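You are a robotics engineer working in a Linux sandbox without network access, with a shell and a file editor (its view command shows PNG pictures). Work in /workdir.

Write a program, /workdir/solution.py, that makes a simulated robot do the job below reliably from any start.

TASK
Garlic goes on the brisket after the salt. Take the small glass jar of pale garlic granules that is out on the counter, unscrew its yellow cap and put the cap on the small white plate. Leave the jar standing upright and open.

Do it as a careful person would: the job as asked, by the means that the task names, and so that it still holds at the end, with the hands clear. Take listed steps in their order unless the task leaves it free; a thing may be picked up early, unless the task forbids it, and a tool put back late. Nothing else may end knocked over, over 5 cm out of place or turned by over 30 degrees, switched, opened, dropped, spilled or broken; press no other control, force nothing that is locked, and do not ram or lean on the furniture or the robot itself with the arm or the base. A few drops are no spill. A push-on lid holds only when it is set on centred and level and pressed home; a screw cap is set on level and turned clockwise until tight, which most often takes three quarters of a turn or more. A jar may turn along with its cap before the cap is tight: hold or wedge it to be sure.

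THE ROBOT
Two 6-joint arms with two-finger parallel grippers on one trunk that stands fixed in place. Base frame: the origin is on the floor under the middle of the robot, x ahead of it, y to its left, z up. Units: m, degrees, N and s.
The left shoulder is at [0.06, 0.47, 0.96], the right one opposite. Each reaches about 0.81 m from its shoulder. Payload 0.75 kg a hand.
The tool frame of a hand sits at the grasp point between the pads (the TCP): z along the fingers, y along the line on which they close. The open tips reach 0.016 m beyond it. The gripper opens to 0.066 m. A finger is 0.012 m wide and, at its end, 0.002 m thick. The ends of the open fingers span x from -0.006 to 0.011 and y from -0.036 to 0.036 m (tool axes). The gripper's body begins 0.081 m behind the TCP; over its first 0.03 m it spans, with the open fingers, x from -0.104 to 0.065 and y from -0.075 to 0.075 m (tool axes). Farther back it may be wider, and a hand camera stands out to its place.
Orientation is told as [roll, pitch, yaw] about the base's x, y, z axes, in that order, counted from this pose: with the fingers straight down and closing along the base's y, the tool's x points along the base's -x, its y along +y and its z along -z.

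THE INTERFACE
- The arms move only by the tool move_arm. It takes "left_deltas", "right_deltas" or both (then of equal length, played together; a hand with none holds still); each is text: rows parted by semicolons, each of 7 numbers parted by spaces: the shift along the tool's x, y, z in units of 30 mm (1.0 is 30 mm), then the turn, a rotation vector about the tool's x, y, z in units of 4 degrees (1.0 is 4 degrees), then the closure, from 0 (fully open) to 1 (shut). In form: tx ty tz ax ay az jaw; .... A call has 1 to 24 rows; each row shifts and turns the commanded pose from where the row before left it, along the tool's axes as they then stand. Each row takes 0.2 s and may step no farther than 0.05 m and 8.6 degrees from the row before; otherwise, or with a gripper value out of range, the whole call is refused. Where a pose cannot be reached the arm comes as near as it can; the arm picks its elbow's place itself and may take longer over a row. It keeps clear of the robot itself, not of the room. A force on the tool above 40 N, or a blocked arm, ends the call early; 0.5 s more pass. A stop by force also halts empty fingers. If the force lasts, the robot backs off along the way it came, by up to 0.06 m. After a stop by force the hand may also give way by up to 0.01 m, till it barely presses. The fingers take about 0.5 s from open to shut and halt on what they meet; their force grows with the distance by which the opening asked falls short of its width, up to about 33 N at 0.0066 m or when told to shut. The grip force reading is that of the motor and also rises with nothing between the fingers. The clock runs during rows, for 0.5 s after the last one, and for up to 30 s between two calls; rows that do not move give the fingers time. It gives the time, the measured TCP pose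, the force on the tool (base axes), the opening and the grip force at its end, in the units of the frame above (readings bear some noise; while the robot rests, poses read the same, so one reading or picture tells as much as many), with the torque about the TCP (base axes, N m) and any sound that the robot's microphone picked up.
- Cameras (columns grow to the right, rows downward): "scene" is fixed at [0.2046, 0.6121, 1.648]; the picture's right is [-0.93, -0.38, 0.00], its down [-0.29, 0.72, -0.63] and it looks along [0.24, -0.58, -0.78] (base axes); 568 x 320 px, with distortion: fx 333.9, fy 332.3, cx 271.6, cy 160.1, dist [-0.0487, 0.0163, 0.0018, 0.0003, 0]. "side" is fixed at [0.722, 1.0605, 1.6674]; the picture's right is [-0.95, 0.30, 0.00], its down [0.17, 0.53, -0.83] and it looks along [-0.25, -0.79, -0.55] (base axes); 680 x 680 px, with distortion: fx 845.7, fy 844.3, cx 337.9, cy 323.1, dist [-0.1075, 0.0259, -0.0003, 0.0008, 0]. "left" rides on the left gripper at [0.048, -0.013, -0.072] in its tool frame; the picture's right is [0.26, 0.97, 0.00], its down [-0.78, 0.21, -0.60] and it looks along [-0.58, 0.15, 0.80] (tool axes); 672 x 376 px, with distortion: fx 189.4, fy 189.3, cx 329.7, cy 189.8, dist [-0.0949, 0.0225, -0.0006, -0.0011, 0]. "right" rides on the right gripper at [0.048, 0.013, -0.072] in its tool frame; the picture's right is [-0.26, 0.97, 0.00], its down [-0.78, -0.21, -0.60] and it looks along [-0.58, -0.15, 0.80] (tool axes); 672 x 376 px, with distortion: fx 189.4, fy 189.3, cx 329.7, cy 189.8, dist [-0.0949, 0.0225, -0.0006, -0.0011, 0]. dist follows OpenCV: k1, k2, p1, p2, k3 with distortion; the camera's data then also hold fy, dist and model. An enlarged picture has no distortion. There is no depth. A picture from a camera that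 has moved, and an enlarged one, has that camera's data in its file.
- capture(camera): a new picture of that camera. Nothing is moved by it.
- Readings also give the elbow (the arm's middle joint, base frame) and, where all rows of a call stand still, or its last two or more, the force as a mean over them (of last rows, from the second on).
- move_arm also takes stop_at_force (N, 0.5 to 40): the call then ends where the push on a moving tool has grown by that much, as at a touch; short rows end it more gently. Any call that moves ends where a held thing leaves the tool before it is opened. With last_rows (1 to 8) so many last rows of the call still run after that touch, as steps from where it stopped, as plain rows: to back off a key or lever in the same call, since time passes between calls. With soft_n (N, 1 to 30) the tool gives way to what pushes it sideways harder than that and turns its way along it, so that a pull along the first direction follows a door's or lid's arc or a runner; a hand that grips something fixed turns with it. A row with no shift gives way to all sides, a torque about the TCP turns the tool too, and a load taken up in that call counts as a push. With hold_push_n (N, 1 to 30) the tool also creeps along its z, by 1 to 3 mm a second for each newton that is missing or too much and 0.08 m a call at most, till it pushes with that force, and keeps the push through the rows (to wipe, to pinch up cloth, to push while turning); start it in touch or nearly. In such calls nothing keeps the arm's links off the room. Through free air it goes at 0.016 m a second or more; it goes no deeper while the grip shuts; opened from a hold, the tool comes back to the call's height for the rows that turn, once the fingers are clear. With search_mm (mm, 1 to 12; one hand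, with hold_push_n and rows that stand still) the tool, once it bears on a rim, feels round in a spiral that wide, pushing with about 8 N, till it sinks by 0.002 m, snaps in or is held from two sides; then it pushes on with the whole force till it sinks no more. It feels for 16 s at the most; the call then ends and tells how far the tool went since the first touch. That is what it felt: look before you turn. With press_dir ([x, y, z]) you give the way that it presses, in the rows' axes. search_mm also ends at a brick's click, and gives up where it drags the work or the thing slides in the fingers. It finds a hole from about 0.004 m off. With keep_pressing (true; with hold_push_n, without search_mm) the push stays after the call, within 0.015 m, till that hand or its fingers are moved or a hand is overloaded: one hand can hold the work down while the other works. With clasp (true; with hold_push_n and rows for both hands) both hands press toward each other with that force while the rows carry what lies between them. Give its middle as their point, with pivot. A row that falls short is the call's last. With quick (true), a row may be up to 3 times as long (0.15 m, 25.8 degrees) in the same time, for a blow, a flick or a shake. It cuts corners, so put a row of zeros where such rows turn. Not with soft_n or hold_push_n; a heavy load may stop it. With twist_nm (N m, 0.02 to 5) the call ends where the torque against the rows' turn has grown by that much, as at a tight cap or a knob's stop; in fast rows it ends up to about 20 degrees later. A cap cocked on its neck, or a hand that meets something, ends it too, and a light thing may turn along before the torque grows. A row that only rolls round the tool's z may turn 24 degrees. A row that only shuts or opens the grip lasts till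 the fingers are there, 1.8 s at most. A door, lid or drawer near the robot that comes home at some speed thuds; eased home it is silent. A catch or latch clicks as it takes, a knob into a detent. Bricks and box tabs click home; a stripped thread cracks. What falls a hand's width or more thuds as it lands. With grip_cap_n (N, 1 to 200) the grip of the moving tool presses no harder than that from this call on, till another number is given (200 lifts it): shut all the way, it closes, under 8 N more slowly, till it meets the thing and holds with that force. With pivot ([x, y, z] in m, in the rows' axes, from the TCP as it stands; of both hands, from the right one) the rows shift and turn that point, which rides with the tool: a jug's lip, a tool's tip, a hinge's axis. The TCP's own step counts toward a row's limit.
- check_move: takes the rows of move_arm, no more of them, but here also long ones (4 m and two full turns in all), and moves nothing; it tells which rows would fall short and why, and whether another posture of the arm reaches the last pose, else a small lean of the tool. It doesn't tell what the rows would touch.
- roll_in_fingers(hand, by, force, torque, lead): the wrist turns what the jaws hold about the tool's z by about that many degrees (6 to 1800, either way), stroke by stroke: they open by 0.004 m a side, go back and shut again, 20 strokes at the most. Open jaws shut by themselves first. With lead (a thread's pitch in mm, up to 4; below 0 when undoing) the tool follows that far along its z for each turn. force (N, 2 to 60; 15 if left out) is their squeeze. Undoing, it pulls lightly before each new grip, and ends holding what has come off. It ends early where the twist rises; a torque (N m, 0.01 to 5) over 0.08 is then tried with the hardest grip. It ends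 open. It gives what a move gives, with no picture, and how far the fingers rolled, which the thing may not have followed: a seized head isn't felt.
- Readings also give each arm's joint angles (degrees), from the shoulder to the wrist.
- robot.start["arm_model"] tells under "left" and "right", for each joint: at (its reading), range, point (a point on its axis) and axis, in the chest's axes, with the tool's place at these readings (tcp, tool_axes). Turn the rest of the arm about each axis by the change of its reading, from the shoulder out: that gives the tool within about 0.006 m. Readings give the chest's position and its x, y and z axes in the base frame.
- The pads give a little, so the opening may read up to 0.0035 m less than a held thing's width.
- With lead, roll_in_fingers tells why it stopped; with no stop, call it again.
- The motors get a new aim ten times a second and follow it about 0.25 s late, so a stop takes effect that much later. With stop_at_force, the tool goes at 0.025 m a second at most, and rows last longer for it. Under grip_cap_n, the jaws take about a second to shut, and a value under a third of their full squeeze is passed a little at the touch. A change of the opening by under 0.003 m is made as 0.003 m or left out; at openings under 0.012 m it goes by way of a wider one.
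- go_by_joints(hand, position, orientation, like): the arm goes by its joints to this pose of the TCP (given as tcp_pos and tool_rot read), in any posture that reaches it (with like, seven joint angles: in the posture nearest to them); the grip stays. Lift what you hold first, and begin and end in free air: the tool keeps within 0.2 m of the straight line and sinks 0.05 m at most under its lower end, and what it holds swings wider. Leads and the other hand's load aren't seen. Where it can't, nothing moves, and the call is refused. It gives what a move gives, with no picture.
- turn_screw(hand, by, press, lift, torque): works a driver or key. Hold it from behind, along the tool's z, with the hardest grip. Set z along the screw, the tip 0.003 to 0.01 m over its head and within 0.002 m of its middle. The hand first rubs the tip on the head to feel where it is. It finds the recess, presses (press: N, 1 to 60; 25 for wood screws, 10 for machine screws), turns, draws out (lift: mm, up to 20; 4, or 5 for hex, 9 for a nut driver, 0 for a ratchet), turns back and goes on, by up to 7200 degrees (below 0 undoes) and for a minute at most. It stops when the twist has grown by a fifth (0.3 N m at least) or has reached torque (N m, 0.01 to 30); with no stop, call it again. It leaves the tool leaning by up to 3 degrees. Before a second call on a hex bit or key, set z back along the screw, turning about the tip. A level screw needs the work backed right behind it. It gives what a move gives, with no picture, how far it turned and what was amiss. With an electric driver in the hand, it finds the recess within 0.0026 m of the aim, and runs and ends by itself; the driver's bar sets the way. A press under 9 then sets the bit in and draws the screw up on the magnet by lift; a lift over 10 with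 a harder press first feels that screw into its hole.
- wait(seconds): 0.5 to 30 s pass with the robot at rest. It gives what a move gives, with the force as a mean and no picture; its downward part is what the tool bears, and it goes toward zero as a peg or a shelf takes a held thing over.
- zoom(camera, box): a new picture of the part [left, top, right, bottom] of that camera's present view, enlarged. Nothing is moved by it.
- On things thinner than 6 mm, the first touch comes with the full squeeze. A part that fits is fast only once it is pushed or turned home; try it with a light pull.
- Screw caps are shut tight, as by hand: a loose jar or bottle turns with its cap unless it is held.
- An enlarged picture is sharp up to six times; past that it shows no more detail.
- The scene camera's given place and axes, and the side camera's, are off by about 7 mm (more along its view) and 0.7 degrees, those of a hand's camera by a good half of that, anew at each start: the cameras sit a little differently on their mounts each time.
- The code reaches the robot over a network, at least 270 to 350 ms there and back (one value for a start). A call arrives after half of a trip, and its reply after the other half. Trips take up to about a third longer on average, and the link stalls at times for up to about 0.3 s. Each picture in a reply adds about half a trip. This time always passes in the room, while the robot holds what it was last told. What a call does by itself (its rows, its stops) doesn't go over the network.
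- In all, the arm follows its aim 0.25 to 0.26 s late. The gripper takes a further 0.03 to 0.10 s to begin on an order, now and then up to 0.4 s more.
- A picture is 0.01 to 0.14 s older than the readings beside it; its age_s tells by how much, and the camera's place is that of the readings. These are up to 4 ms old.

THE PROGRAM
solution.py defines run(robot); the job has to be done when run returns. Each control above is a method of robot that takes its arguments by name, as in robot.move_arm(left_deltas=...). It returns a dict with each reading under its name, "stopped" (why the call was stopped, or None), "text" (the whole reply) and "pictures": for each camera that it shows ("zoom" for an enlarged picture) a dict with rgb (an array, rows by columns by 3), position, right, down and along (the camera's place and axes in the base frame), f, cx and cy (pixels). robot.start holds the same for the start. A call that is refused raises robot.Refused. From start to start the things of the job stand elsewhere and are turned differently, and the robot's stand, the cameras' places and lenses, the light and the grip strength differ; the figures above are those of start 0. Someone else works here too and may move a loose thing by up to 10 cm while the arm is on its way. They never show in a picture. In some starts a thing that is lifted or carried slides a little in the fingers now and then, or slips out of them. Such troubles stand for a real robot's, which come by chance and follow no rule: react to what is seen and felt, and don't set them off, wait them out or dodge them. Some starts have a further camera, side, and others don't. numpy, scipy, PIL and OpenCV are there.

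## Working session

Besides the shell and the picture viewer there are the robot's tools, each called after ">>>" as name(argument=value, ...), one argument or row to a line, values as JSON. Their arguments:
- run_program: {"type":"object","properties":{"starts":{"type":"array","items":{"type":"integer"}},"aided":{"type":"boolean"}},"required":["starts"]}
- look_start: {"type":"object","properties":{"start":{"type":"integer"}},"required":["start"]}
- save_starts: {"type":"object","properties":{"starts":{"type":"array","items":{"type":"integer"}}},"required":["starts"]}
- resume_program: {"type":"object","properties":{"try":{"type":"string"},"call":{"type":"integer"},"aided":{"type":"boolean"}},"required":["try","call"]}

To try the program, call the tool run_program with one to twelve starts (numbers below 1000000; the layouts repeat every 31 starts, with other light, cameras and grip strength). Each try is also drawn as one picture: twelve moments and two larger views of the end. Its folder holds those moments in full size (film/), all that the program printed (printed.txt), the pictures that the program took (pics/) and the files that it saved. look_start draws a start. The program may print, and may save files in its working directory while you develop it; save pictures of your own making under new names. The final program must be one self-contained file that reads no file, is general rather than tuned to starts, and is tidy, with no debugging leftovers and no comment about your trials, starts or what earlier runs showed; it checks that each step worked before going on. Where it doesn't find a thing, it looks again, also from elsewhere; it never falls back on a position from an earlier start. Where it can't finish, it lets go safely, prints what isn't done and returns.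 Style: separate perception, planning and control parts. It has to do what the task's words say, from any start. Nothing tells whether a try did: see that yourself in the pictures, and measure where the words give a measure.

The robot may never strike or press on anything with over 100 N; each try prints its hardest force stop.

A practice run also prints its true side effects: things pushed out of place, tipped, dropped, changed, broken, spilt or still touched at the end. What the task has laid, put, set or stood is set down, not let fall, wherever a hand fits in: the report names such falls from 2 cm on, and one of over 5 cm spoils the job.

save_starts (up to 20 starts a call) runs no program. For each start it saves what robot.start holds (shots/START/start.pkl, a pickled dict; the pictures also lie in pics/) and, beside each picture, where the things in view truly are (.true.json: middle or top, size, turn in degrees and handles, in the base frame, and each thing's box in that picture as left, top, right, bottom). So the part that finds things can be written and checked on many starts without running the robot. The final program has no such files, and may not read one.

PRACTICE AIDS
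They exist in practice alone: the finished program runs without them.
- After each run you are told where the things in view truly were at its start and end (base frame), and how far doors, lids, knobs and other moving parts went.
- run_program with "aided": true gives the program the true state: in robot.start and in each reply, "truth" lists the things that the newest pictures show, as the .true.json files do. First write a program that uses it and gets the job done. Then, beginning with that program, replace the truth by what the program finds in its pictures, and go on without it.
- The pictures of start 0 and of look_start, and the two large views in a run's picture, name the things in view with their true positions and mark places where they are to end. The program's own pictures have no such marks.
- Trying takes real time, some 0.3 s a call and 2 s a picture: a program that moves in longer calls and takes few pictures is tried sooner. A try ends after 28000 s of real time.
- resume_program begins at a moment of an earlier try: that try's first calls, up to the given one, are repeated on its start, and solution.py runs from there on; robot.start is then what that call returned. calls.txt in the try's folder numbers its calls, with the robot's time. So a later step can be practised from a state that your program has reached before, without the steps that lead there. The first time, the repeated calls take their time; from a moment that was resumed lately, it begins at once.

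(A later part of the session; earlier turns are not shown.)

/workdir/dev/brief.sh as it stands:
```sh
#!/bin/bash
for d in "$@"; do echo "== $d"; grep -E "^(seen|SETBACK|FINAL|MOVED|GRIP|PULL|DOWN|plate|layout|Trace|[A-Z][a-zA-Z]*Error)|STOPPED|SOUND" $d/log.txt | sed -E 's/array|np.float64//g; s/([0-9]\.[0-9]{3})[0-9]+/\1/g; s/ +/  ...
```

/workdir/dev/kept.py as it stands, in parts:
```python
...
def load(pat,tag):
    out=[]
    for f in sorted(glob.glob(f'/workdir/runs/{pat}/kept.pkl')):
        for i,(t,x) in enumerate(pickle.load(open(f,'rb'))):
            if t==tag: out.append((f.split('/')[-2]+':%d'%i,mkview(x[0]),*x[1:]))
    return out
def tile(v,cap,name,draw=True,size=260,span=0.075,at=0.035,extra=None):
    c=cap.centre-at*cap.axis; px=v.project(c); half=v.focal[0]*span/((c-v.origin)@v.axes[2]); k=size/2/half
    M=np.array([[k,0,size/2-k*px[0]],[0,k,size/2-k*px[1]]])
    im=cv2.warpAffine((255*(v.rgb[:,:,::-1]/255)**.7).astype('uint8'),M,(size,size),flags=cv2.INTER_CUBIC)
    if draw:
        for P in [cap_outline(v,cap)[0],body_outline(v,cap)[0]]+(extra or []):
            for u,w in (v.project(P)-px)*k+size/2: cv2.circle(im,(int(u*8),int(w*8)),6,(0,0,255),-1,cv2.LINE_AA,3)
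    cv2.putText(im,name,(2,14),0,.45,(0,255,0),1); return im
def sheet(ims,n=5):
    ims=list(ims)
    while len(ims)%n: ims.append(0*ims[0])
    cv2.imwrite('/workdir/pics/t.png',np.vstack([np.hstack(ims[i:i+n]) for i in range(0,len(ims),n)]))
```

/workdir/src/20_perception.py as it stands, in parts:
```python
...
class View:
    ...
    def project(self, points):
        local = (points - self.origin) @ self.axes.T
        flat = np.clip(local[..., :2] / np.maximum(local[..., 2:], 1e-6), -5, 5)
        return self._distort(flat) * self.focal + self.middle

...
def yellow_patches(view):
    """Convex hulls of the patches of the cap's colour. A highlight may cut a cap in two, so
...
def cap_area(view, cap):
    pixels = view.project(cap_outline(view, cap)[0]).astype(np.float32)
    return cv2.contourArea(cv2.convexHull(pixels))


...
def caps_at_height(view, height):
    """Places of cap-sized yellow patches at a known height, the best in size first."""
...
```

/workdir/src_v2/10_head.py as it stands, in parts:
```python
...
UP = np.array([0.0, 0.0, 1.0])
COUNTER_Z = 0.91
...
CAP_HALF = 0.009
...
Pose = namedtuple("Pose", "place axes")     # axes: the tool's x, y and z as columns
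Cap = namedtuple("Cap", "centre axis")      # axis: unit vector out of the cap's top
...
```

>>> run_program(
  starts=[124,125,126,127,128,129,130,131,132,133,134,135],
)

```text
start 124: the program ran to its end; ended at 642 s after 389 calls; force stops 0; side effects: side plate was pushed out of place; picture: runs/017_start124/film.png
truly, at the start (base frame, m): spice jar middle [0.526, 0.032, 0.96], turned -147.0 degrees; side plate middle [0.492, 0.312, 0.92], turned -8.0 degrees; lid middle [0.526, 0.032, 1.004], turned -147.0 degrees
truly, at the end (base frame, m): spice jar middle [0.413, 0.14, 0.96], turned -137.0 degrees; side plate middle [0.457, 0.257, 0.92], turned -7.0 degrees; paper towel on the roll middle [0.689, -0.383, 1.067], its own corners [[0.756, -0.399, 0.93], [0.757, -0.398, 1.201], [0.698, -0.315, 1.204], [0.703, -0.314, 0.933]], 3% lying open; lid middle [0.46, 0.259, 0.925], turned 71.0 degrees; paper towel on the roll middle [0.709, -0.343, 1.066], its own corners [[0.633, -0.379, 0.93], [0.613, -0.358, 1.2], [0.757, -0.398, 1.201], [0.757, -0.399, 0.93]], 5% lying open; roll of paper towels middle [0.708, -0.37, 1.069], turned -90.0 degrees; wooden towel holder middle [0.708, -0.37, 1.089], turned -65.0 degrees; pepper lid middle [0.752, -0.166, 1.039], turned -125.0 degrees; jar of black pepper middle [0.752, -0.166, 0.977], turned -125.0 degrees
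truly, parts that move: tap lever turns from 0 (shut) to 40 (open) degrees: -0 at the start, -0 to -0 on the way, -0 at the end; mixer tap spout turns from 0 (shut) to 60 (open) degrees: 0 at the start, 0 to 0 on the way, 0 at the end
Not done: the cap was not seen on the plate

start 125: the program ran to its end; ended at 159 s after 89 calls; force stops 0; side effects: none; picture: runs/017_start125/film.png
truly, at the start (base frame, m): spice jar middle [0.478, 0.038, 0.96], turned 61.0 degrees; side plate middle [0.473, 0.223, 0.92], turned -108.0 degrees; lid middle [0.478, 0.038, 1.004], turned 61.0 degrees; pepper lid middle [0.702, -0.166, 1.039], turned -125.0 degrees
truly, at the end (base frame, m): spice jar middle [0.372, 0.087, 0.96], turned 78.0 degrees; side plate middle [0.473, 0.223, 0.92], turned -108.0 degrees; paper towel on the roll middle [0.639, -0.383, 1.067], its own corners [[0.706, -0.399, 0.93], [0.707, -0.398, 1.201], [0.648, -0.315, 1.204], [0.653, -0.314, 0.933]], 3% lying open; paper towel on the roll middle [0.659, -0.343, 1.066], its own corners [[0.583, -0.379, 0.93], [0.563, -0.358, 1.2], [0.707, -0.398, 1.201], [0.707, -0.399, 0.93]], 5% lying open; roll of paper towels middle [0.658, -0.37, 1.069], turned -90.0 degrees; wooden towel holder middle [0.658, -0.37, 1.089], turned -65.0 degrees; pepper lid middle [0.702, -0.166, 1.039], turned -125.0 degrees; lid middle [0.483, 0.225, 0.925], turned 149.0 degrees; jar of black pepper middle [0.702, -0.166, 0.977], turned -125.0 degrees; cap of the dish soap middle [0.622, 0.68, 1.117], turned 80.0 degrees; tap lever middle [0.64, 0.58, 0.98], turned to -0.0 degrees (shut 0.0, open 40.0); mixer tap spout middle [0.718, 0.52, 1.181], turned to 0.0 degrees (shut 0.0, open 60.0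); bottle of dish soap middle [0.622, 0.68, 1.017], turned 80.0 degrees
truly, parts that move: mixer tap spout turns from 0 (shut) to 60 (open) degrees: 0 at the start, 0 to 0 on the way, 0 at the end; tap lever turns from 0 (shut) to 40 (open) degrees: -0 at the start, -0 to -0 on the way, -0 at the end
Done: the jar stands open and its cap lies on the plate.

start 126: the program ran to its end; ended at 168 s after 95 calls; force stops 0; side effects: none; picture: runs/017_start126/film.png
truly, at the start (base frame, m): spice jar middle [0.524, -0.098, 0.96], turned 142.0 degrees; side plate middle [0.436, 0.111, 0.92], turned 160.0 degrees; lid middle [0.524, -0.098, 1.004], turned 142.0 degrees
truly, at the end (base frame, m): spice jar middle [0.399, -0.045, 0.96], turned 160.0 degrees; side plate middle [0.436, 0.111, 0.92], turned 160.0 degrees; paper towel on the roll middle [0.689, -0.483, 1.067], its own corners [[0.756, -0.499, 0.93], [0.757, -0.498, 1.201], [0.698, -0.415, 1.204], [0.703, -0.414, 0.933]], 3% lying open; paper towel on the roll middle [0.709, -0.442, 1.066], its own corners [[0.633, -0.479, 0.93], [0.613, -0.458, 1.2], [0.757, -0.498, 1.201], [0.757, -0.498, 0.93]], 5% lying open; roll of paper towels middle [0.708, -0.47, 1.069], turned -90.0 degrees; pepper lid middle [0.753, -0.266, 1.039], turned -125.0 degrees; jar of black pepper middle [0.753, -0.266, 0.977], turned -125.0 degrees; cap of the dish soap middle [0.672, 0.58, 1.117], turned 80.0 degrees; wooden towel holder middle [0.708, -0.47, 1.089], turned -65.0 degrees; lid middle [0.443, 0.117, 0.925], turned -139.0 degrees; tap lever middle [0.69, 0.48, 0.98], turned to -0.0 degrees (shut 0.0, open 40.0); bottle of dish soap middle [0.672, 0.58, 1.017], turned 80.0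 degrees
truly, parts that move: tap lever turns from 0 (shut) to 40 (open) degrees: -0 at the start, -0 to -0 on the way, -0 at the end
Done: the jar stands open and its cap lies on the plate.

start 127: the program ran to its end; ended at 164 s after 92 calls; force stops 0; side effects: none; picture: runs/017_start127/film.png
truly, at the start (base frame, m): spice jar middle [0.508, -0.145, 0.96], turned 28.0 degrees; side plate middle [0.502, 0.158, 0.92], turned 135.0 degrees; lid middle [0.508, -0.145, 1.004], turned 28.0 degrees
truly, at the end (base frame, m): spice jar middle [0.381, 0.043, 0.96], turned 52.0 degrees; side plate middle [0.502, 0.158, 0.92], turned 135.0 degrees; paper towel on the roll middle [0.689, -0.433, 1.067], its own corners [[0.756, -0.449, 0.93], [0.757, -0.448, 1.201], [0.698, -0.365, 1.204], [0.703, -0.364, 0.933]], 3% lying open; paper towel on the roll middle [0.709, -0.392, 1.066], its own corners [[0.633, -0.429, 0.93], [0.613, -0.408, 1.2], [0.757, -0.448, 1.201], [0.757, -0.448, 0.93]], 5% lying open; roll of paper towels middle [0.708, -0.42, 1.069], turned -90.0 degrees; pepper lid middle [0.753, -0.216, 1.039], turned -125.0 degrees; lid middle [0.485, 0.168, 0.925], turned 130.0 degrees; wooden towel holder middle [0.708, -0.42, 1.089], turned -65.0 degrees; jar of black pepper middle [0.753, -0.216, 0.977], turned -125.0 degrees; cap of the dish soap middle [0.672, 0.63, 1.117], turned 80.0 degrees; tap lever middle [0.69, 0.53, 0.98], turned to -0.0 degrees (shut 0.0, open 40.0)
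truly, parts that move: tap lever turns from 0 (shut) to 40 (open) degrees: -0 at the start, -0 to -0 on the way, -0 at the end
Done: the jar stands open and its cap lies on the plate.

start 128: the program ran to its end; ended at 195 s after 118 calls; force stops 0; side effects: none; picture: runs/017_start128/film.png
truly, at the start (base frame, m): spice jar middle [0.376, 0.062, 0.96], turned 48.0 degrees; side plate middle [0.47, 0.228, 0.92], turned -91.0 degrees; lid middle [0.376, 0.062, 1.004], turned 48.0 degrees; pepper lid middle [0.702, -0.166, 1.039], turned -125.0 degrees
truly, at the end (base frame, m): spice jar middle [0.371, 0.088, 0.96], turned 52.0 degrees; side plate middle [0.47, 0.228, 0.92], turned -91.0 degrees; paper towel on the roll middle [0.639, -0.383, 1.067], its own corners [[0.706, -0.399, 0.93], [0.707, -0.398, 1.201], [0.648, -0.315, 1.204], [0.653, -0.314, 0.933]], 3% lying open; paper towel on the roll middle [0.659, -0.343, 1.066], its own corners [[0.583, -0.379, 0.93], [0.563, -0.358, 1.2], [0.707, -0.398, 1.201], [0.707, -0.399, 0.93]], 5% lying open; roll of paper towels middle [0.658, -0.37, 1.069], turned -90.0 degrees; wooden towel holder middle [0.658, -0.37, 1.089], turned -65.0 degrees; lid middle [0.471, 0.232, 0.925], turned 166.0 degrees; pepper lid middle [0.702, -0.166, 1.039], turned -125.0 degrees; jar of black pepper middle [0.702, -0.166, 0.977], turned -125.0 degrees; cap of the dish soap middle [0.622, 0.68, 1.117], turned 80.0 degrees; tap lever middle [0.64, 0.58, 0.98], turned to -0.0 degrees (shut 0.0, open 40.0); mixer tap spout middle [0.718, 0.52, 1.181], turned to 0.0 degrees (shut 0.0, open 60.0); bottle of dish soap middle [0.622, 0.68, 1.017], turned 80.0 degrees
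truly, parts that move: tap lever turns from 0 (shut) to 40 (open) degrees: -0 at the start, -0 to -0 on the way, -0 at the end; mixer tap spout turns from 0 (shut) to 60 (open) degrees: 0 at the start, 0 to 0 on the way, 0 at the end
Done: the jar stands open and its cap lies on the plate.

start 129: the program ran to its end; ended at 824 s after 536 calls; force stops 0; side effects: none; picture: runs/017_start129/film.png
truly, at the start (base frame, m): spice jar middle [0.391, -0.093, 0.96], turned -34.0 degrees; side plate middle [0.389, 0.172, 0.92], turned 12.0 degrees; lid middle [0.391, -0.093, 1.004], turned -34.0 degrees; paper towel on the roll middle [0.639, -0.383, 1.067], its own corners [[0.706, -0.399, 0.93], [0.707, -0.398, 1.201], [0.648, -0.315, 1.204], [0.653, -0.314, 0.933]], 3% lying open; paper towel on the roll middle [0.659, -0.342, 1.066], its own corners [[0.583, -0.379, 0.93], [0.563, -0.358, 1.2], [0.707, -0.398, 1.201], [0.707, -0.398, 0.93]], 5% lying open; roll of paper towels middle [0.658, -0.37, 1.069], turned -90.0 degrees; wooden towel holder middle [0.658, -0.37, 1.089], turned -65.0 degrees; pepper lid middle [0.703, -0.166, 1.039], turned -125.0 degrees; jar of black pepper middle [0.703, -0.166, 0.977], turned -125.0 degrees
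truly, at the end (base frame, m): spice jar middle [0.415, -0.021, 0.96], turned -30.0 degrees; side plate middle [0.389, 0.172, 0.92], turned 12.0 degrees; paper towel on the roll middle [0.639, -0.383, 1.067], its own corners [[0.706, -0.399, 0.93], [0.707, -0.398, 1.201], [0.648, -0.315, 1.204], [0.653, -0.314, 0.933]], 3% lying open; paper towel on the roll middle [0.659, -0.342, 1.066], its own corners [[0.583, -0.379, 0.93], [0.563, -0.358, 1.2], [0.707, -0.398, 1.201], [0.707, -0.398, 0.93]], 5% lying open; roll of paper towels middle [0.658, -0.37, 1.069], turned -90.0 degrees; lid middle [0.415, -0.021, 1.004], turned -30.0 degrees; wooden towel holder middle [0.658, -0.37, 1.089], turned -65.0 degrees; pepper lid middle [0.703, -0.166, 1.039], turned -125.0 degrees; jar of black pepper middle [0.703, -0.166, 0.977], turned -125.0 degrees; cap of the dish soap middle [0.622, 0.68, 1.117], turned 80.0 degrees; tap lever middle [0.64, 0.58, 0.98], turned to -0.0 degrees (shut 0.0, open 40.0); mixer tap spout middle [0.718, 0.52, 1.181], turned to 0.0 degrees (shut 0.0, open 60.0); bottle of dish soap middle [0.622, 0.68, 1.017], turned 80.0 degrees
truly, parts that move: tap lever turns from 0 (shut) to 40 (open) degrees: -0 at the start, -0 to -0 on the way, -0 at the end; mixer tap spout turns from 0 (shut) to 60 (open) degrees: 0 at the start, 0 to 0 on the way, 0 at the end
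Setback: jar or plate could not be found
Setback: jar or plate could not be found
Setback: jar or plate could not be found
Setback: jar or plate could not be found
Setback: the left hand was held up
Setback: the left hand was held up
Setback: the left hand was held up
Setback: the left hand was held up
Setback: the left hand was held up
Setback: the left hand was held up
Setback: the left hand was held up
Setback: the left hand was held up
Not done: the jar is not open; the cap was not seen on the plate

start 130: the program ran to its end; ended at 799 s after 492 calls; force stops 0; side effects: none; picture: runs/017_start130/film.png
truly, at the start (base frame, m): spice jar middle [0.538, -0.124, 0.96], turned 38.0 degrees; side plate middle [0.476, 0.076, 0.92], turned -58.0 degrees; lid middle [0.538, -0.124, 1.004], turned 38.0 degrees; paper towel on the roll middle [0.689, -0.433, 1.067], its own corners [[0.756, -0.449, 0.93], [0.757, -0.448, 1.201], [0.698, -0.365, 1.204], [0.703, -0.364, 0.933]], 3% lying open; paper towel on the roll middle [0.709, -0.392, 1.066], its own corners [[0.633, -0.429, 0.93], [0.613, -0.408, 1.2], [0.757, -0.448, 1.201], [0.757, -0.448, 0.93]], 5% lying open; roll of paper towels middle [0.708, -0.42, 1.069], turned -90.0 degrees; pepper lid middle [0.753, -0.216, 1.039], turned -125.0 degrees; wooden towel holder middle [0.708, -0.42, 1.089], turned -65.0 degrees
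truly, at the end (base frame, m): spice jar middle [0.391, -0.045, 0.96], turned 84.0 degrees; side plate middle [0.476, 0.076, 0.92], turned -58.0 degrees; lid middle [0.391, -0.045, 1.004], turned 84.0 degrees; paper towel on the roll middle [0.689, -0.433, 1.067], its own corners [[0.756, -0.449, 0.93], [0.757, -0.448, 1.201], [0.698, -0.365, 1.204], [0.703, -0.364, 0.933]], 3% lying open; paper towel on the roll middle [0.709, -0.392, 1.066], its own corners [[0.633, -0.429, 0.93], [0.613, -0.408, 1.2], [0.757, -0.448, 1.201], [0.757, -0.448, 0.93]], 5% lying open; roll of paper towels middle [0.708, -0.42, 1.069], turned -90.0 degrees; wooden towel holder middle [0.708, -0.42, 1.089], turned -65.0 degrees; pepper lid middle [0.753, -0.216, 1.039], turned -125.0 degrees; jar of black pepper middle [0.753, -0.216, 0.977], turned -125.0 degrees; cap of the dish soap middle [0.672, 0.63, 1.117], turned 80.0 degrees
truly, parts that move: tap lever turns from 0 (shut) to 40 (open) degrees: -0 at the start, -0 to -0 on the way, -0 at the end
Setback: the fingers missed the cap
Setback: the fingers missed the cap
Setback: the fingers missed the cap
Setback: the fingers missed the cap
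Setback: the fingers missed the cap
Setback: the fingers missed the cap
Setback: the fingers missed the cap
Setback: the jar has slid in the fingers
Setback: the jar has slid in the fingers
Setback: the fingers missed the cap
Setback: the jar has slid in the fingers
Setback: the fingers missed the cap
Not done: the jar is not open; the cap was not seen on the plate

start 131: the program ran to its end; ended at 166 s after 95 calls; force stops 0; side effects: none; picture: runs/017_start131/film.png
truly, at the start (base frame, m): spice jar middle [0.419, -0.182, 0.96], turned -164.0 degrees; side plate middle [0.393, 0.169, 0.92], turned -165.0 degrees; lid middle [0.419, -0.182, 1.004], turned -164.0 degrees; cap of the dish soap middle [0.622, 0.58, 1.117], turned 80.0 degrees; bottle of dish soap middle [0.622, 0.58, 1.017], turned 80.0 degrees; tap lever middle [0.64, 0.48, 0.98], turned to -0.0 degrees (shut 0.0, open 40.0); mixer tap spout middle [0.718, 0.42, 1.181], turned to 0.0 degrees (shut 0.0, open 60.0); paper towel on the roll middle [0.639, -0.483, 1.067], its own corners [[0.706, -0.499, 0.93], [0.707, -0.498, 1.201], [0.648, -0.415, 1.204], [0.653, -0.414, 0.933]], 3% lying open; paper towel on the roll middle [0.658, -0.443, 1.066], its own corners [[0.583, -0.479, 0.93], [0.563, -0.458, 1.2], [0.707, -0.498, 1.201], [0.707, -0.499, 0.93]], 5% lying open; roll of paper towels middle [0.658, -0.47, 1.069], turned -90.0 degrees; pepper lid middle [0.702, -0.266, 1.039], turned -125.0 degrees; wooden towel holder middle [0.658, -0.47, 1.089], turned -65.0 degrees; sponge middle [0.62, 0.7, 0.927]; jar of black pepper middle [0.702, -0.266, 0.977], turned -125.0 degrees
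truly, at the end (base frame, m): spice jar middle [0.348, 0.006, 0.96], turned -137.0 degrees; side plate middle [0.393, 0.169, 0.92], turned -165.0 degrees; paper towel on the roll middle [0.658, -0.443, 1.066], its own corners [[0.583, -0.479, 0.93], [0.563, -0.458, 1.2], [0.707, -0.498, 1.201], [0.707, -0.499, 0.93]], 5% lying open; paper towel on the roll middle [0.639, -0.483, 1.067], its own corners [[0.706, -0.499, 0.93], [0.707, -0.498, 1.201], [0.648, -0.415, 1.204], [0.653, -0.414, 0.933]], 3% lying open; roll of paper towels middle [0.658, -0.47, 1.069], turned -90.0 degrees; pepper lid middle [0.702, -0.266, 1.039], turned -125.0 degrees; jar of black pepper middle [0.702, -0.266, 0.977], turned -125.0 degrees; wooden towel holder middle [0.658, -0.47, 1.089], turned -65.0 degrees; cap of the dish soap middle [0.622, 0.58, 1.117], turned 80.0 degrees; lid middle [0.393, 0.168, 0.925], turned -100.0 degrees; tap lever middle [0.64, 0.48, 0.98], turned to -0.0 degrees (shut 0.0, open 40.0); bottle of dish soap middle [0.622, 0.58, 1.017], turned 80.0 degrees; mixer tap spout middle [0.718, 0.42, 1.181], turned to 0.0 degrees (shut 0.0, open 60.0)
truly, parts that move: tap lever turns from 0 (shut) to 40 (open) degrees: -0 at the start, -0 to -0 on the way, -0 at the end; mixer tap spout turns from 0 (shut) to 60 (open) degrees: 0 at the start, 0 to 0 on the way, 0 at the end
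Done: the jar stands open and its cap lies on the plate.

start 132: the program ran to its end; ended at 161 s after 92 calls; force stops 0; side effects: none; picture: runs/017_start132/film.png
truly, at the start (base frame, m): spice jar middle [0.497, -0.099, 0.96], turned 113.0 degrees; side plate middle [0.51, 0.117, 0.92], turned 22.0 degrees; lid middle [0.497, -0.099, 1.004], turned 113.0 degrees
truly, at the end (base frame, m): spice jar middle [0.38, 0.014, 0.96], turned 135.0 degrees; side plate middle [0.51, 0.117, 0.92], turned 21.0 degrees; paper towel on the roll middle [0.709, -0.442, 1.066], its own corners [[0.633, -0.479, 0.93], [0.613, -0.458, 1.2], [0.757, -0.498, 1.201], [0.757, -0.498, 0.93]], 5% lying open; paper towel on the roll middle [0.689, -0.483, 1.067], its own corners [[0.756, -0.499, 0.93], [0.757, -0.498, 1.201], [0.698, -0.415, 1.204], [0.703, -0.414, 0.933]], 3% lying open; roll of paper towels middle [0.708, -0.47, 1.069], turned -90.0 degrees; pepper lid middle [0.753, -0.266, 1.039], turned -125.0 degrees; jar of black pepper middle [0.753, -0.266, 0.977], turned -125.0 degrees; cap of the dish soap middle [0.672, 0.58, 1.117], turned 80.0 degrees; wooden towel holder middle [0.708, -0.47, 1.089], turned -65.0 degrees; lid middle [0.499, 0.133, 0.925], turned -158.0 degrees; tap lever middle [0.69, 0.48, 0.98], turned to -0.0 degrees (shut 0.0, open 40.0); bottle of dish soap middle [0.672, 0.58, 1.017], turned 80.0 degrees
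truly, parts that move: tap lever turns from 0 (shut) to 40 (open) degrees: -0 at the start, -0 to -0 on the way, -0 at the end; mixer tap spout turns from 0 (shut) to 60 (open) degrees: 0 at the start, 0 to 0 on the way, 0 at the end
Done: the jar stands open and its cap lies on the plate.

start 133: the program ran to its end; ended at 166 s after 95 calls; force stops 0; side effects: none; picture: runs/017_start133/film.png
truly, at the start (base frame, m): spice jar middle [0.508, -0.177, 0.96], turned 49.0 degrees; side plate middle [0.417, 0.167, 0.92], turned 91.0 degrees; lid middle [0.508, -0.177, 1.004], turned 49.0 degrees; cap of the dish soap middle [0.672, 0.58, 1.117], turned 80.0 degrees; bottle of dish soap middle [0.672, 0.58, 1.017], turned 80.0 degrees; tap lever middle [0.69, 0.48, 0.98], turned to -0.0 degrees (shut 0.0, open 40.0); mixer tap spout middle [0.768, 0.42, 1.181], turned to 0.0 degrees (shut 0.0, open 60.0); paper towel on the roll middle [0.708, -0.443, 1.066], its own corners [[0.633, -0.479, 0.93], [0.613, -0.458, 1.2], [0.757, -0.498, 1.201], [0.757, -0.499, 0.93]], 5% lying open; paper towel on the roll middle [0.689, -0.483, 1.067], its own corners [[0.756, -0.499, 0.93], [0.757, -0.498, 1.201], [0.698, -0.415, 1.204], [0.703, -0.414, 0.933]], 3% lying open; sponge middle [0.67, 0.7, 0.927]; pepper lid middle [0.752, -0.266, 1.039], turned -125.0 degrees; roll of paper towels middle [0.708, -0.47, 1.069], turned -90.0 degrees; jar of black pepper middle [0.752, -0.266, 0.977], turned -125.0 degrees; wooden towel holder middle [0.708, -0.47, 1.089], turned -65.0 degrees
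truly, at the end (base frame, m): spice jar middle [0.398, -0.001, 0.96], turned 72.0 degrees; side plate middle [0.417, 0.167, 0.92], turned 91.0 degrees; paper towel on the roll middle [0.708, -0.443, 1.066], its own corners [[0.633, -0.479, 0.93], [0.613, -0.458, 1.2], [0.757, -0.498, 1.201], [0.757, -0.499, 0.93]], 5% lying open; paper towel on the roll middle [0.689, -0.483, 1.067], its own corners [[0.756, -0.499, 0.93], [0.757, -0.498, 1.201], [0.698, -0.415, 1.204], [0.703, -0.414, 0.933]], 3% lying open; lid middle [0.421, 0.163, 0.925], turned 120.0 degrees; roll of paper towels middle [0.708, -0.47, 1.069], turned -90.0 degrees; pepper lid middle [0.752, -0.266, 1.039], turned -125.0 degrees; cap of the dish soap middle [0.672, 0.58, 1.117], turned 80.0 degrees; jar of black pepper middle [0.752, -0.266, 0.977], turned -125.0 degrees; wooden towel holder middle [0.708, -0.47, 1.089], turned -65.0 degrees; tap lever middle [0.69, 0.48, 0.98], turned to -0.0 degrees (shut 0.0, open 40.0); bottle of dish soap middle [0.672, 0.58, 1.017], turned 80.0 degrees
truly, parts that move: tap lever turns from 0 (shut) to 40 (open) degrees: -0 at the start, -0 to -0 on the way, -0 at the end; mixer tap spout turns from 0 (shut) to 60 (open) degrees: 0 at the start, 0 to 0 on the way, 0 at the end
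Done: the jar stands open and its cap lies on the plate.

start 134: the program ran to its end; ended at 156 s after 91 calls; force stops 0; side effects: none; picture: runs/017_start134/film.png
truly, at the start (base frame, m): spice jar middle [0.521, -0.019, 0.96], turned -76.0 degrees; side plate middle [0.406, 0.312, 0.92], turned -7.0 degrees; lid middle [0.521, -0.019, 1.004], turned -76.0 degrees; paper towel on the roll middle [0.639, -0.283, 1.067], its own corners [[0.706, -0.299, 0.93], [0.707, -0.298, 1.201], [0.648, -0.215, 1.204], [0.653, -0.214, 0.933]], 3% lying open; paper towel on the roll middle [0.659, -0.243, 1.066], its own corners [[0.583, -0.279, 0.93], [0.563, -0.258, 1.2], [0.707, -0.298, 1.201], [0.707, -0.299, 0.93]], 5% lying open; roll of paper towels middle [0.658, -0.27, 1.069], turned -90.0 degrees; pepper lid middle [0.702, -0.066, 1.039], turned -125.0 degrees; wooden towel holder middle [0.658, -0.27, 1.089], turned -65.0 degrees
truly, at the end (base frame, m): spice jar middle [0.399, 0.109, 0.96], turned -61.0 degrees; side plate middle [0.406, 0.312, 0.92], turned -7.0 degrees; paper towel on the roll middle [0.639, -0.283, 1.067], its own corners [[0.706, -0.299, 0.93], [0.707, -0.298, 1.201], [0.648, -0.215, 1.204], [0.653, -0.214, 0.933]], 3% lying open; lid middle [0.409, 0.321, 0.925], turned 26.0 degrees; roll of paper towels middle [0.658, -0.27, 1.069], turned -90.0 degrees; paper towel on the roll middle [0.659, -0.243, 1.066], its own corners [[0.583, -0.279, 0.93], [0.563, -0.258, 1.2], [0.707, -0.298, 1.201], [0.707, -0.299, 0.93]], 5% lying open; wooden towel holder middle [0.658, -0.27, 1.089], turned -65.0 degrees; pepper lid middle [0.702, -0.066, 1.039], turned -125.0 degrees; jar of black pepper middle [0.702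, -0.066, 0.977], turned -125.0 degrees; tongs middle [0.708, -0.547, 0.925], turned -8.0 degrees
truly, parts that move: tap lever turns from 0 (shut) to 40 (open) degrees: -0 at the start, -0 to -0 on the way, -0 at the end
Done: the jar stands open and its cap lies on the plate.

start 135: the program ran to its end; ended at 194 s after 116 calls; force stops 0; side effects: none; picture: runs/017_start135/film.png
truly, at the start (base frame, m): spice jar middle [0.455, -0.206, 0.96], turned 163.0 degrees; side plate middle [0.52, 0.002, 0.92], turned 19.0 degrees; lid middle [0.455, -0.206, 1.004], turned 163.0 degrees; cap of the dish soap middle [0.672, 0.58, 1.117], turned 80.0 degrees; bottle of dish soap middle [0.672, 0.58, 1.017], turned 80.0 degrees; tap lever middle [0.69, 0.48, 0.98], turned to -0.0 degrees (shut 0.0, open 40.0)
truly, at the end (base frame, m): spice jar middle [0.39, -0.079, 0.96], turned 166.0 degrees; side plate middle [0.514, 0.012, 0.92], turned 24.0 degrees; paper towel on the roll middle [0.709, -0.442, 1.066], its own corners [[0.633, -0.479, 0.93], [0.613, -0.458, 1.2], [0.757, -0.498, 1.201], [0.757, -0.498, 0.93]], 5% lying open; paper towel on the roll middle [0.689, -0.483, 1.067], its own corners [[0.756, -0.499, 0.93], [0.757, -0.498, 1.201], [0.698, -0.415, 1.204], [0.703, -0.414, 0.933]], 3% lying open; roll of paper towels middle [0.708, -0.47, 1.069], turned -90.0 degrees; pepper lid middle [0.753, -0.266, 1.039], turned -125.0 degrees; lid middle [0.512, 0.017, 0.925], turned -121.0 degrees; cap of the dish soap middle [0.672, 0.58, 1.117], turned 80.0 degrees; jar of black pepper middle [0.753, -0.266, 0.977], turned -125.0 degrees; wooden towel holder middle [0.708, -0.47, 1.089], turned -65.0 degrees; tap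 lever middle [0.69, 0.48, 0.98], turned to -0.0 degrees (shut 0.0, open 40.0); bottle of dish soap middle [0.672, 0.58, 1.017], turned 80.0 degrees
truly, parts that move: tap lever turns from 0 (shut) to 40 (open) degrees: -0 at the start, -0 to -0 on the way, -0 at the end
Setback: the jar has slid in the fingers
Done: the jar stands open and its cap lies on the plate.
```

```bash
cd /workdir && W=200 dev/brief.sh runs/017_start124 | sed -n '1,60p' | grep -v "^seen"; W=200 dev/brief.sh runs/017_start128 | grep -vE "^(seen|GRIP)"; grep LOOSE runs/017_start124/log.txt | head -5
```

```text
== runs/017_start124
layout Layout(jar=([0.546, 0.032, 0.91 ]), plate=([0.51 , 0.311, 0.91 ]), edge=(0.360), clarity=np.float32(0.921)) station Station(foot=([0.435, 0.14 , 0.91 ]), axis=([0., 0., 1.])) offset [-0.030 0.0
GRIP 0.037 0.041 [0.403 0.150 0.962]
GRIP 0.037 0.041 [0.401 0.151 0.962]
GRIP 0.038 0.041 [0.399 0.152 0.962]
GRIP 0.037 0.041 [0.397 0.153 0.962]
GRIP 0.038 0.041 [0.396 0.154 0.962]
PULL 0.006 [0.396 0.154 0.962] 0.038
plate [0.479 0.316 0.91 ] (([0.489, 0.314, 0.91 ]), np.float32(0.618)) 0.038
plate [0.489 0.314 0.91 ] (([0.492, 0.314, 0.91 ]), np.float32(0.514)) 0.038
DOWN [0.499 0.314 0.936] 0.038
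plate [0.492 0.314 0.91 ] (([0.489, 0.314, 0.91 ]), np.float32(0.729)) 0.065
FINAL []
plate [0.489 0.314 0.91 ] (([0.486, 0.305, 0.91 ]), np.float32(0.665)) 0.037
plate [0.486 0.305 0.91 ] (([0.486, 0.305, 0.91 ]), np.float32(0.530)) 0.037
DOWN [0.493 0.304 0.932] 0.037
plate [0.486 0.305 0.91 ] (([0.486, 0.311, 0.91 ]), np.float32(0.754)) 0.065
FINAL []
plate [0.486 0.311 0.91 ] (([0.483, 0.299, 0.91 ]), np.float32(0.582)) 0.037
plate [0.483 0.299 0.91 ] (([0.483, 0.302, 0.91 ]), np.float32(0.559)) 0.037
DOWN [0.488 0.303 0.932] 0.037
plate [0.483 0.302 0.91 ] (([0.48 , 0.302, 0.91 ]), np.float32(0.781)) 0.065
FINAL []
plate [0.48 0.302 0.91 ] (([0.48 , 0.305, 0.91 ]), np.float32(0.679)) 0.037
plate [0.48 0.305 0.91 ] (([0.48 , 0.305, 0.91 ]), np.float32(0.569)) 0.037
DOWN [0.485 0.305 0.932] 0.037
plate [0.48 0.305 0.91 ] (([0.48 , 0.305, 0.91 ]), np.float32(0.789)) 0.065
FINAL []
plate [0.48 0.305 0.91 ] (([0.477, 0.293, 0.91 ]), np.float32(0.623)) 0.037
plate [0.477 0.293 0.91 ] (([0.477, 0.293, 0.91 ]), np.float32(0.575)) 0.037
DOWN [0.483 0.294 0.932] 0.037
plate [0.477 0.293 0.91 ] (([0.474, 0.296, 0.91 ]), np.float32(0.775)) 0.065
FINAL []
plate [0.474 0.296 0.91 ] (([0.474, 0.296, 0.91 ]), np.float32(0.680)) 0.037
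plate [0.474 0.296 0.91 ] (([0.474, 0.296, 0.91 ]), np.float32(0.572)) 0.037
DOWN [0.480 0.296 0.932] 0.037
plate [0.474 0.296 0.91 ] (([0.474, 0.296, 0.91 ]), np.float32(0.778)) 0.065
FINAL []
plate [0.474 0.296 0.91 ] (([0.471, 0.284, 0.91 ]), np.float32(0.694)) 0.037
plate [0.471 0.284 0.91 ] (([0.471, 0.284, 0.91 ]), np.float32(0.592)) 0.037
DOWN [0.477 0.286 0.932] 0.037
plate [0.471 0.284 0.91 ] (([0.471, 0.284, 0.91 ]), np.float32(0.783)) 0.065
FINAL []
plate [0.471 0.284 0.91 ] (([0.465, 0.275, 0.91 ]), np.float32(0.685)) 0.037
== runs/017_start128
layout Layout(jar=([0.385 , 0.063, 0.91 ]), plate=([0.474, 0.23 , 0.91 ]), edge=(0.300), clarity=np.float32(0.902)) station Station(foot=([0.38 , 0.085, 0.91 ]), axis=([0., 0., 1.])) offset [ 0.003 -0
PULL 0.004 [0.385 0.071 0.965] 0.038
PULL 0.013 [0.385 0.071 0.965] 0.038
plate [0.477 0.214 0.91 ] (([0.468, 0.233, 0.91 ]), np.float32(0.514)) 0.038
plate [0.468 0.233 0.91 ] (([0.471, 0.233, 0.91 ]), np.float32(0.450)) 0.038
DOWN [0.477 0.232 0.938] 0.038
plate [0.471 0.233 0.91 ] (([0.471, 0.236, 0.91 ]), np.float32(0.589)) 0.066
FINAL []
plate [0.471 0.236 0.91 ] (([0.468, 0.236, 0.91 ]), np.float32(0.523)) 0.038
plate [0.468 0.236 0.91 ] (([0.471, 0.233, 0.91 ]), np.float32(0.448)) 0.037
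DOWN [0.477 0.233 0.934] 0.037
plate [0.471 0.233 0.91 ] (([0.471, 0.236, 0.91 ]), np.float32(0.596)) 0.065
FINAL [([-0.002, 0.001, 0.009 ]), ([-0.005, 0.002 , 0.009 ])]
LOOSE [0.5121 0.3092 0.91  ] [0.4905 0.3156 0.91  ] [0.4175 0.1546 0.91  ]
LOOSE [0.4905 0.3156 0.91  ] [0.4951 0.3152 0.91  ] [0.4175 0.1546 0.91  ]
LOOSE [0.4951 0.3152 0.91  ] [0.4959 0.3131 0.91  ] [0.4175 0.1546 0.91  ]
LOOSE [0.5056 0.3035 0.91  ] [0.4853 0.3096 0.91  ] [0.4175 0.1546 0.91  ]
LOOSE [0.4853 0.3096 0.91  ] [0.4874 0.3092 0.91  ] [0.4175 0.1546 0.91  ]
```

View /workdir/runs/017_start124/film.png

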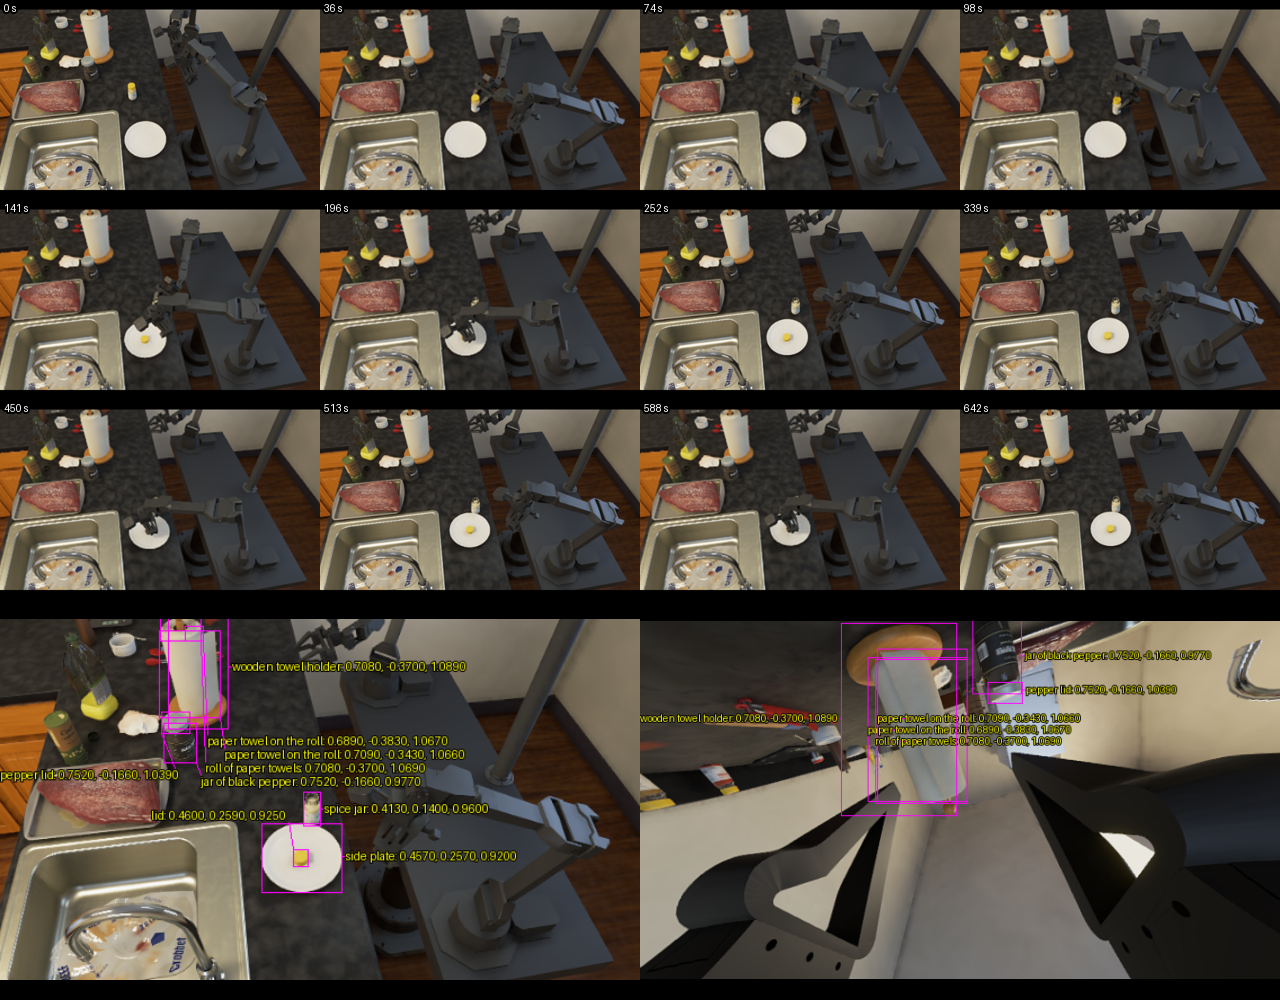

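```bash
cd /workdir && cat > dev/t_final.py <<'E'
exec(open('/workdir/dev/kept.py').read())
ims=[]
for pat in sys.argv[1:]:
  seen=set()
  for name,v,plate,found,pose in load(pat,'plate'):
    pose=Pose(*pose)
    run=name.split(':')[0]
    if pose.place[2]<1.045 or run in seen or found is None: continue
    seen.add(run)
    c=Cap(found[0]+0.015*UP,UP)
    px=v.project(c.centre).astype(int)
    P=[p for p in yellow_patches(v) if np.linalg.norm(p.middle-px)<30]
    patch=v.rgb[px[1]-4:px[1]+5,px[0]-4:px[0]+5].reshape(-1,3)
    print(name,[round(p.area) for p in P],round(cap_area(v,c)),np.median(patch,0), len(caps_at_height(v,COUNTER_Z+CAP_HALF)))
    ims.append(tile(v,c,name,size=200,span=.05,at=0,draw=False))
sheet(ims,6)
E
python dev/t_final.py '017*' '014*'
```

```text
017_start124:18 [226] 948 [226. 213. 166.] 0
017_start125:18 [769] 903 [211. 196.  92.] 1
017_start126:18 [581] 900 [211. 192. 100.] 1
017_start127:18 [837, 837] 876 [218. 193. 101.] 2
017_start128:18 [373] 902 [230. 210. 120.] 0
017_start131:18 [846] 943 [208. 183.  88.] 1
017_start132:18 [740] 836 [230. 221. 121.] 1
017_start133:18 [791] 927 [201. 177.  95.] 1
017_start134:18 [780] 822 [203. 178.  71.] 1
017_start135:23 [907] 892 [181. 147.  42.] 1
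014_start19:18 [770] 948 [228. 209.  93.] 1
014_start20:24 [897] 918 [192. 166.  46.] 1
014_start21:18 [805, 805] 929 [178. 154.  85.] 2
014_start26:18 [786] 882 [194. 170.  81.] 1
014_start28:18 [811] 901 [206. 185.  97.] 1
014_start29:18 [873] 852 [193. 161.  48.] 1
014_start30:18 [860] 945 [189. 161.  80.] 1
```

View /workdir/pics/t.png

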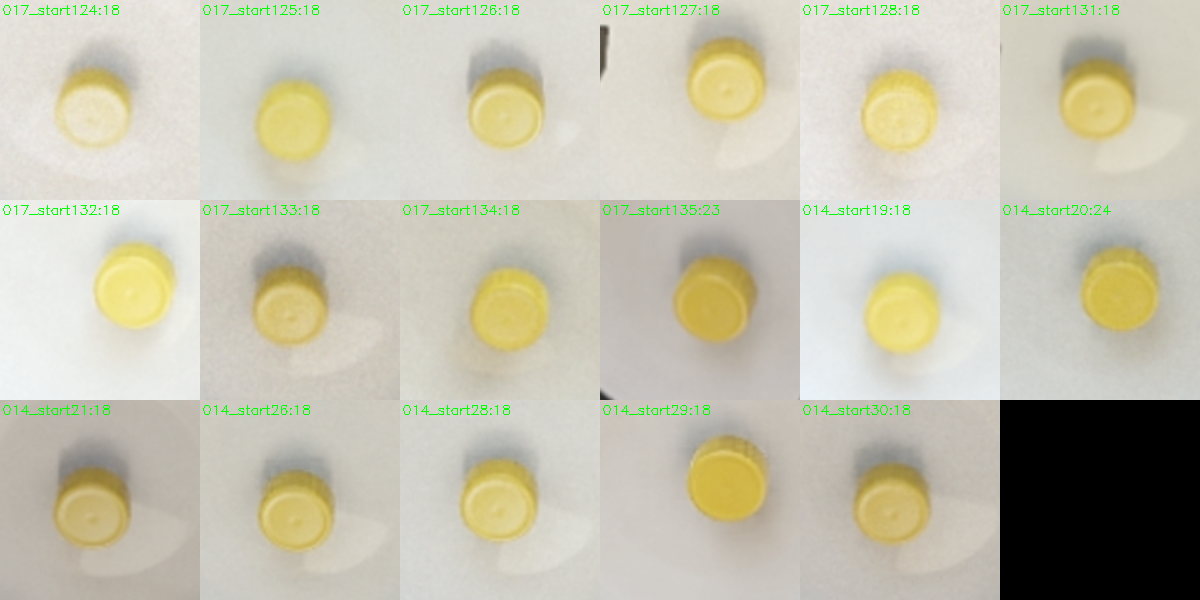

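```bash
cd /workdir && W=220 dev/brief.sh runs/017_start129 | sed -n '1,75p' | grep -v "^seen right" ; grep -n -m1 "SETBACK the left" runs/017_start129/log.txt; ls runs/017_start129/pics | head -30
```

```text
== runs/017_start129
SETBACK jar or plate could not be found
SETBACK jar or plate could not be found
SETBACK jar or plate could not be found
SETBACK jar or plate could not be found
layout Layout(jar=([0.409, 0.001, 0.91 ]), plate=([0.405, 0.209, 0.91 ]), edge=(0.355), clarity=np.float32(0.604)) station Station(foot=([0.42, 0.04, 0.91]), axis=([-0.111, 0.133, 0.984])) offset [-0.007 -0.077 0.003]
seen left (([ 6.5, -3.9, 4. ]), ([-6.2, 6. ]), ([13.9, 88.3, 87.3]))
SETBACK the left hand was held up
layout Layout(jar=([0.414, 0.033, 0.91 ]), plate=([0.402, 0.209, 0.91 ]), edge=(0.352), clarity=np.float32(0.615)) station Station(foot=([0.417, 0.045, 0.91 ]), axis=([-0.100, 0.119, 0.987])) offset [-0.003 -0.065 0.001]
seen left (([ 6.8, -3.9, 3.8]), ([-6.1, 5.3]), ([11.6, 87.7, 87.5]))
SETBACK the left hand was held up
layout Layout(jar=([0.415, 0.036, 0.91 ]), plate=([0.402, 0.209, 0.91 ]), edge=(0.352), clarity=np.float32(0.600)) station Station(foot=([0.417, 0.045, 0.91 ]), axis=([-0.100, 0.119, 0.987])) offset [ 0.002 -0.063 0.002]
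seen left (([ 5.7, -4.5, 2.1]), ([-4.4, 6.7]), ([10.8, 87.8, 89.5]))
SETBACK the left hand was held up
layout Layout(jar=([0.415, 0.037, 0.91 ]), plate=([0.405, 0.209, 0.91 ]), edge=(0.355), clarity=np.float32(0.604)) station Station(foot=([0.42, 0.04, 0.91]), axis=([-0.111, 0.133, 0.984])) offset [-0.003 -0.061 0.000]
seen left (([ 6.4, -4.1, 4.2]), ([-7.2, 5.7]), ([11.1, 89.4, 90. ]))
SETBACK the left hand was held up
layout Layout(jar=([0.415, 0.040, 0.91 ]), plate=([0.405, 0.209, 0.91 ]), edge=(0.355), clarity=np.float32(0.619)) station Station(foot=([0.42, 0.04, 0.91]), axis=([-0.111, 0.133, 0.984])) offset [-0.002 -0.064 0.001]
seen left (([ 6.3, -3.7, 4.4]), ([-8.1, 6.2]), ([11.2, 88. , 90. ]))
SETBACK the left hand was held up
437:SETBACK the left hand was held up
000_left.json
000_left.png
000_right.json
000_right.png
000_scene.json
000_scene.png
000_side.json
000_side.png
002_scene.json
002_scene.png
003_side.json
003_side.png
008_zoom.json
008_zoom.png
010_zoom.json
010_zoom.png
013_zoom.json
013_zoom.png
015_zoom.json
015_zoom.png
018_zoom.json
018_zoom.png
019_scene.json
019_scene.png
020_side.json
020_side.png
021_left.json
021_left.png
022_right.json
022_right.png
```

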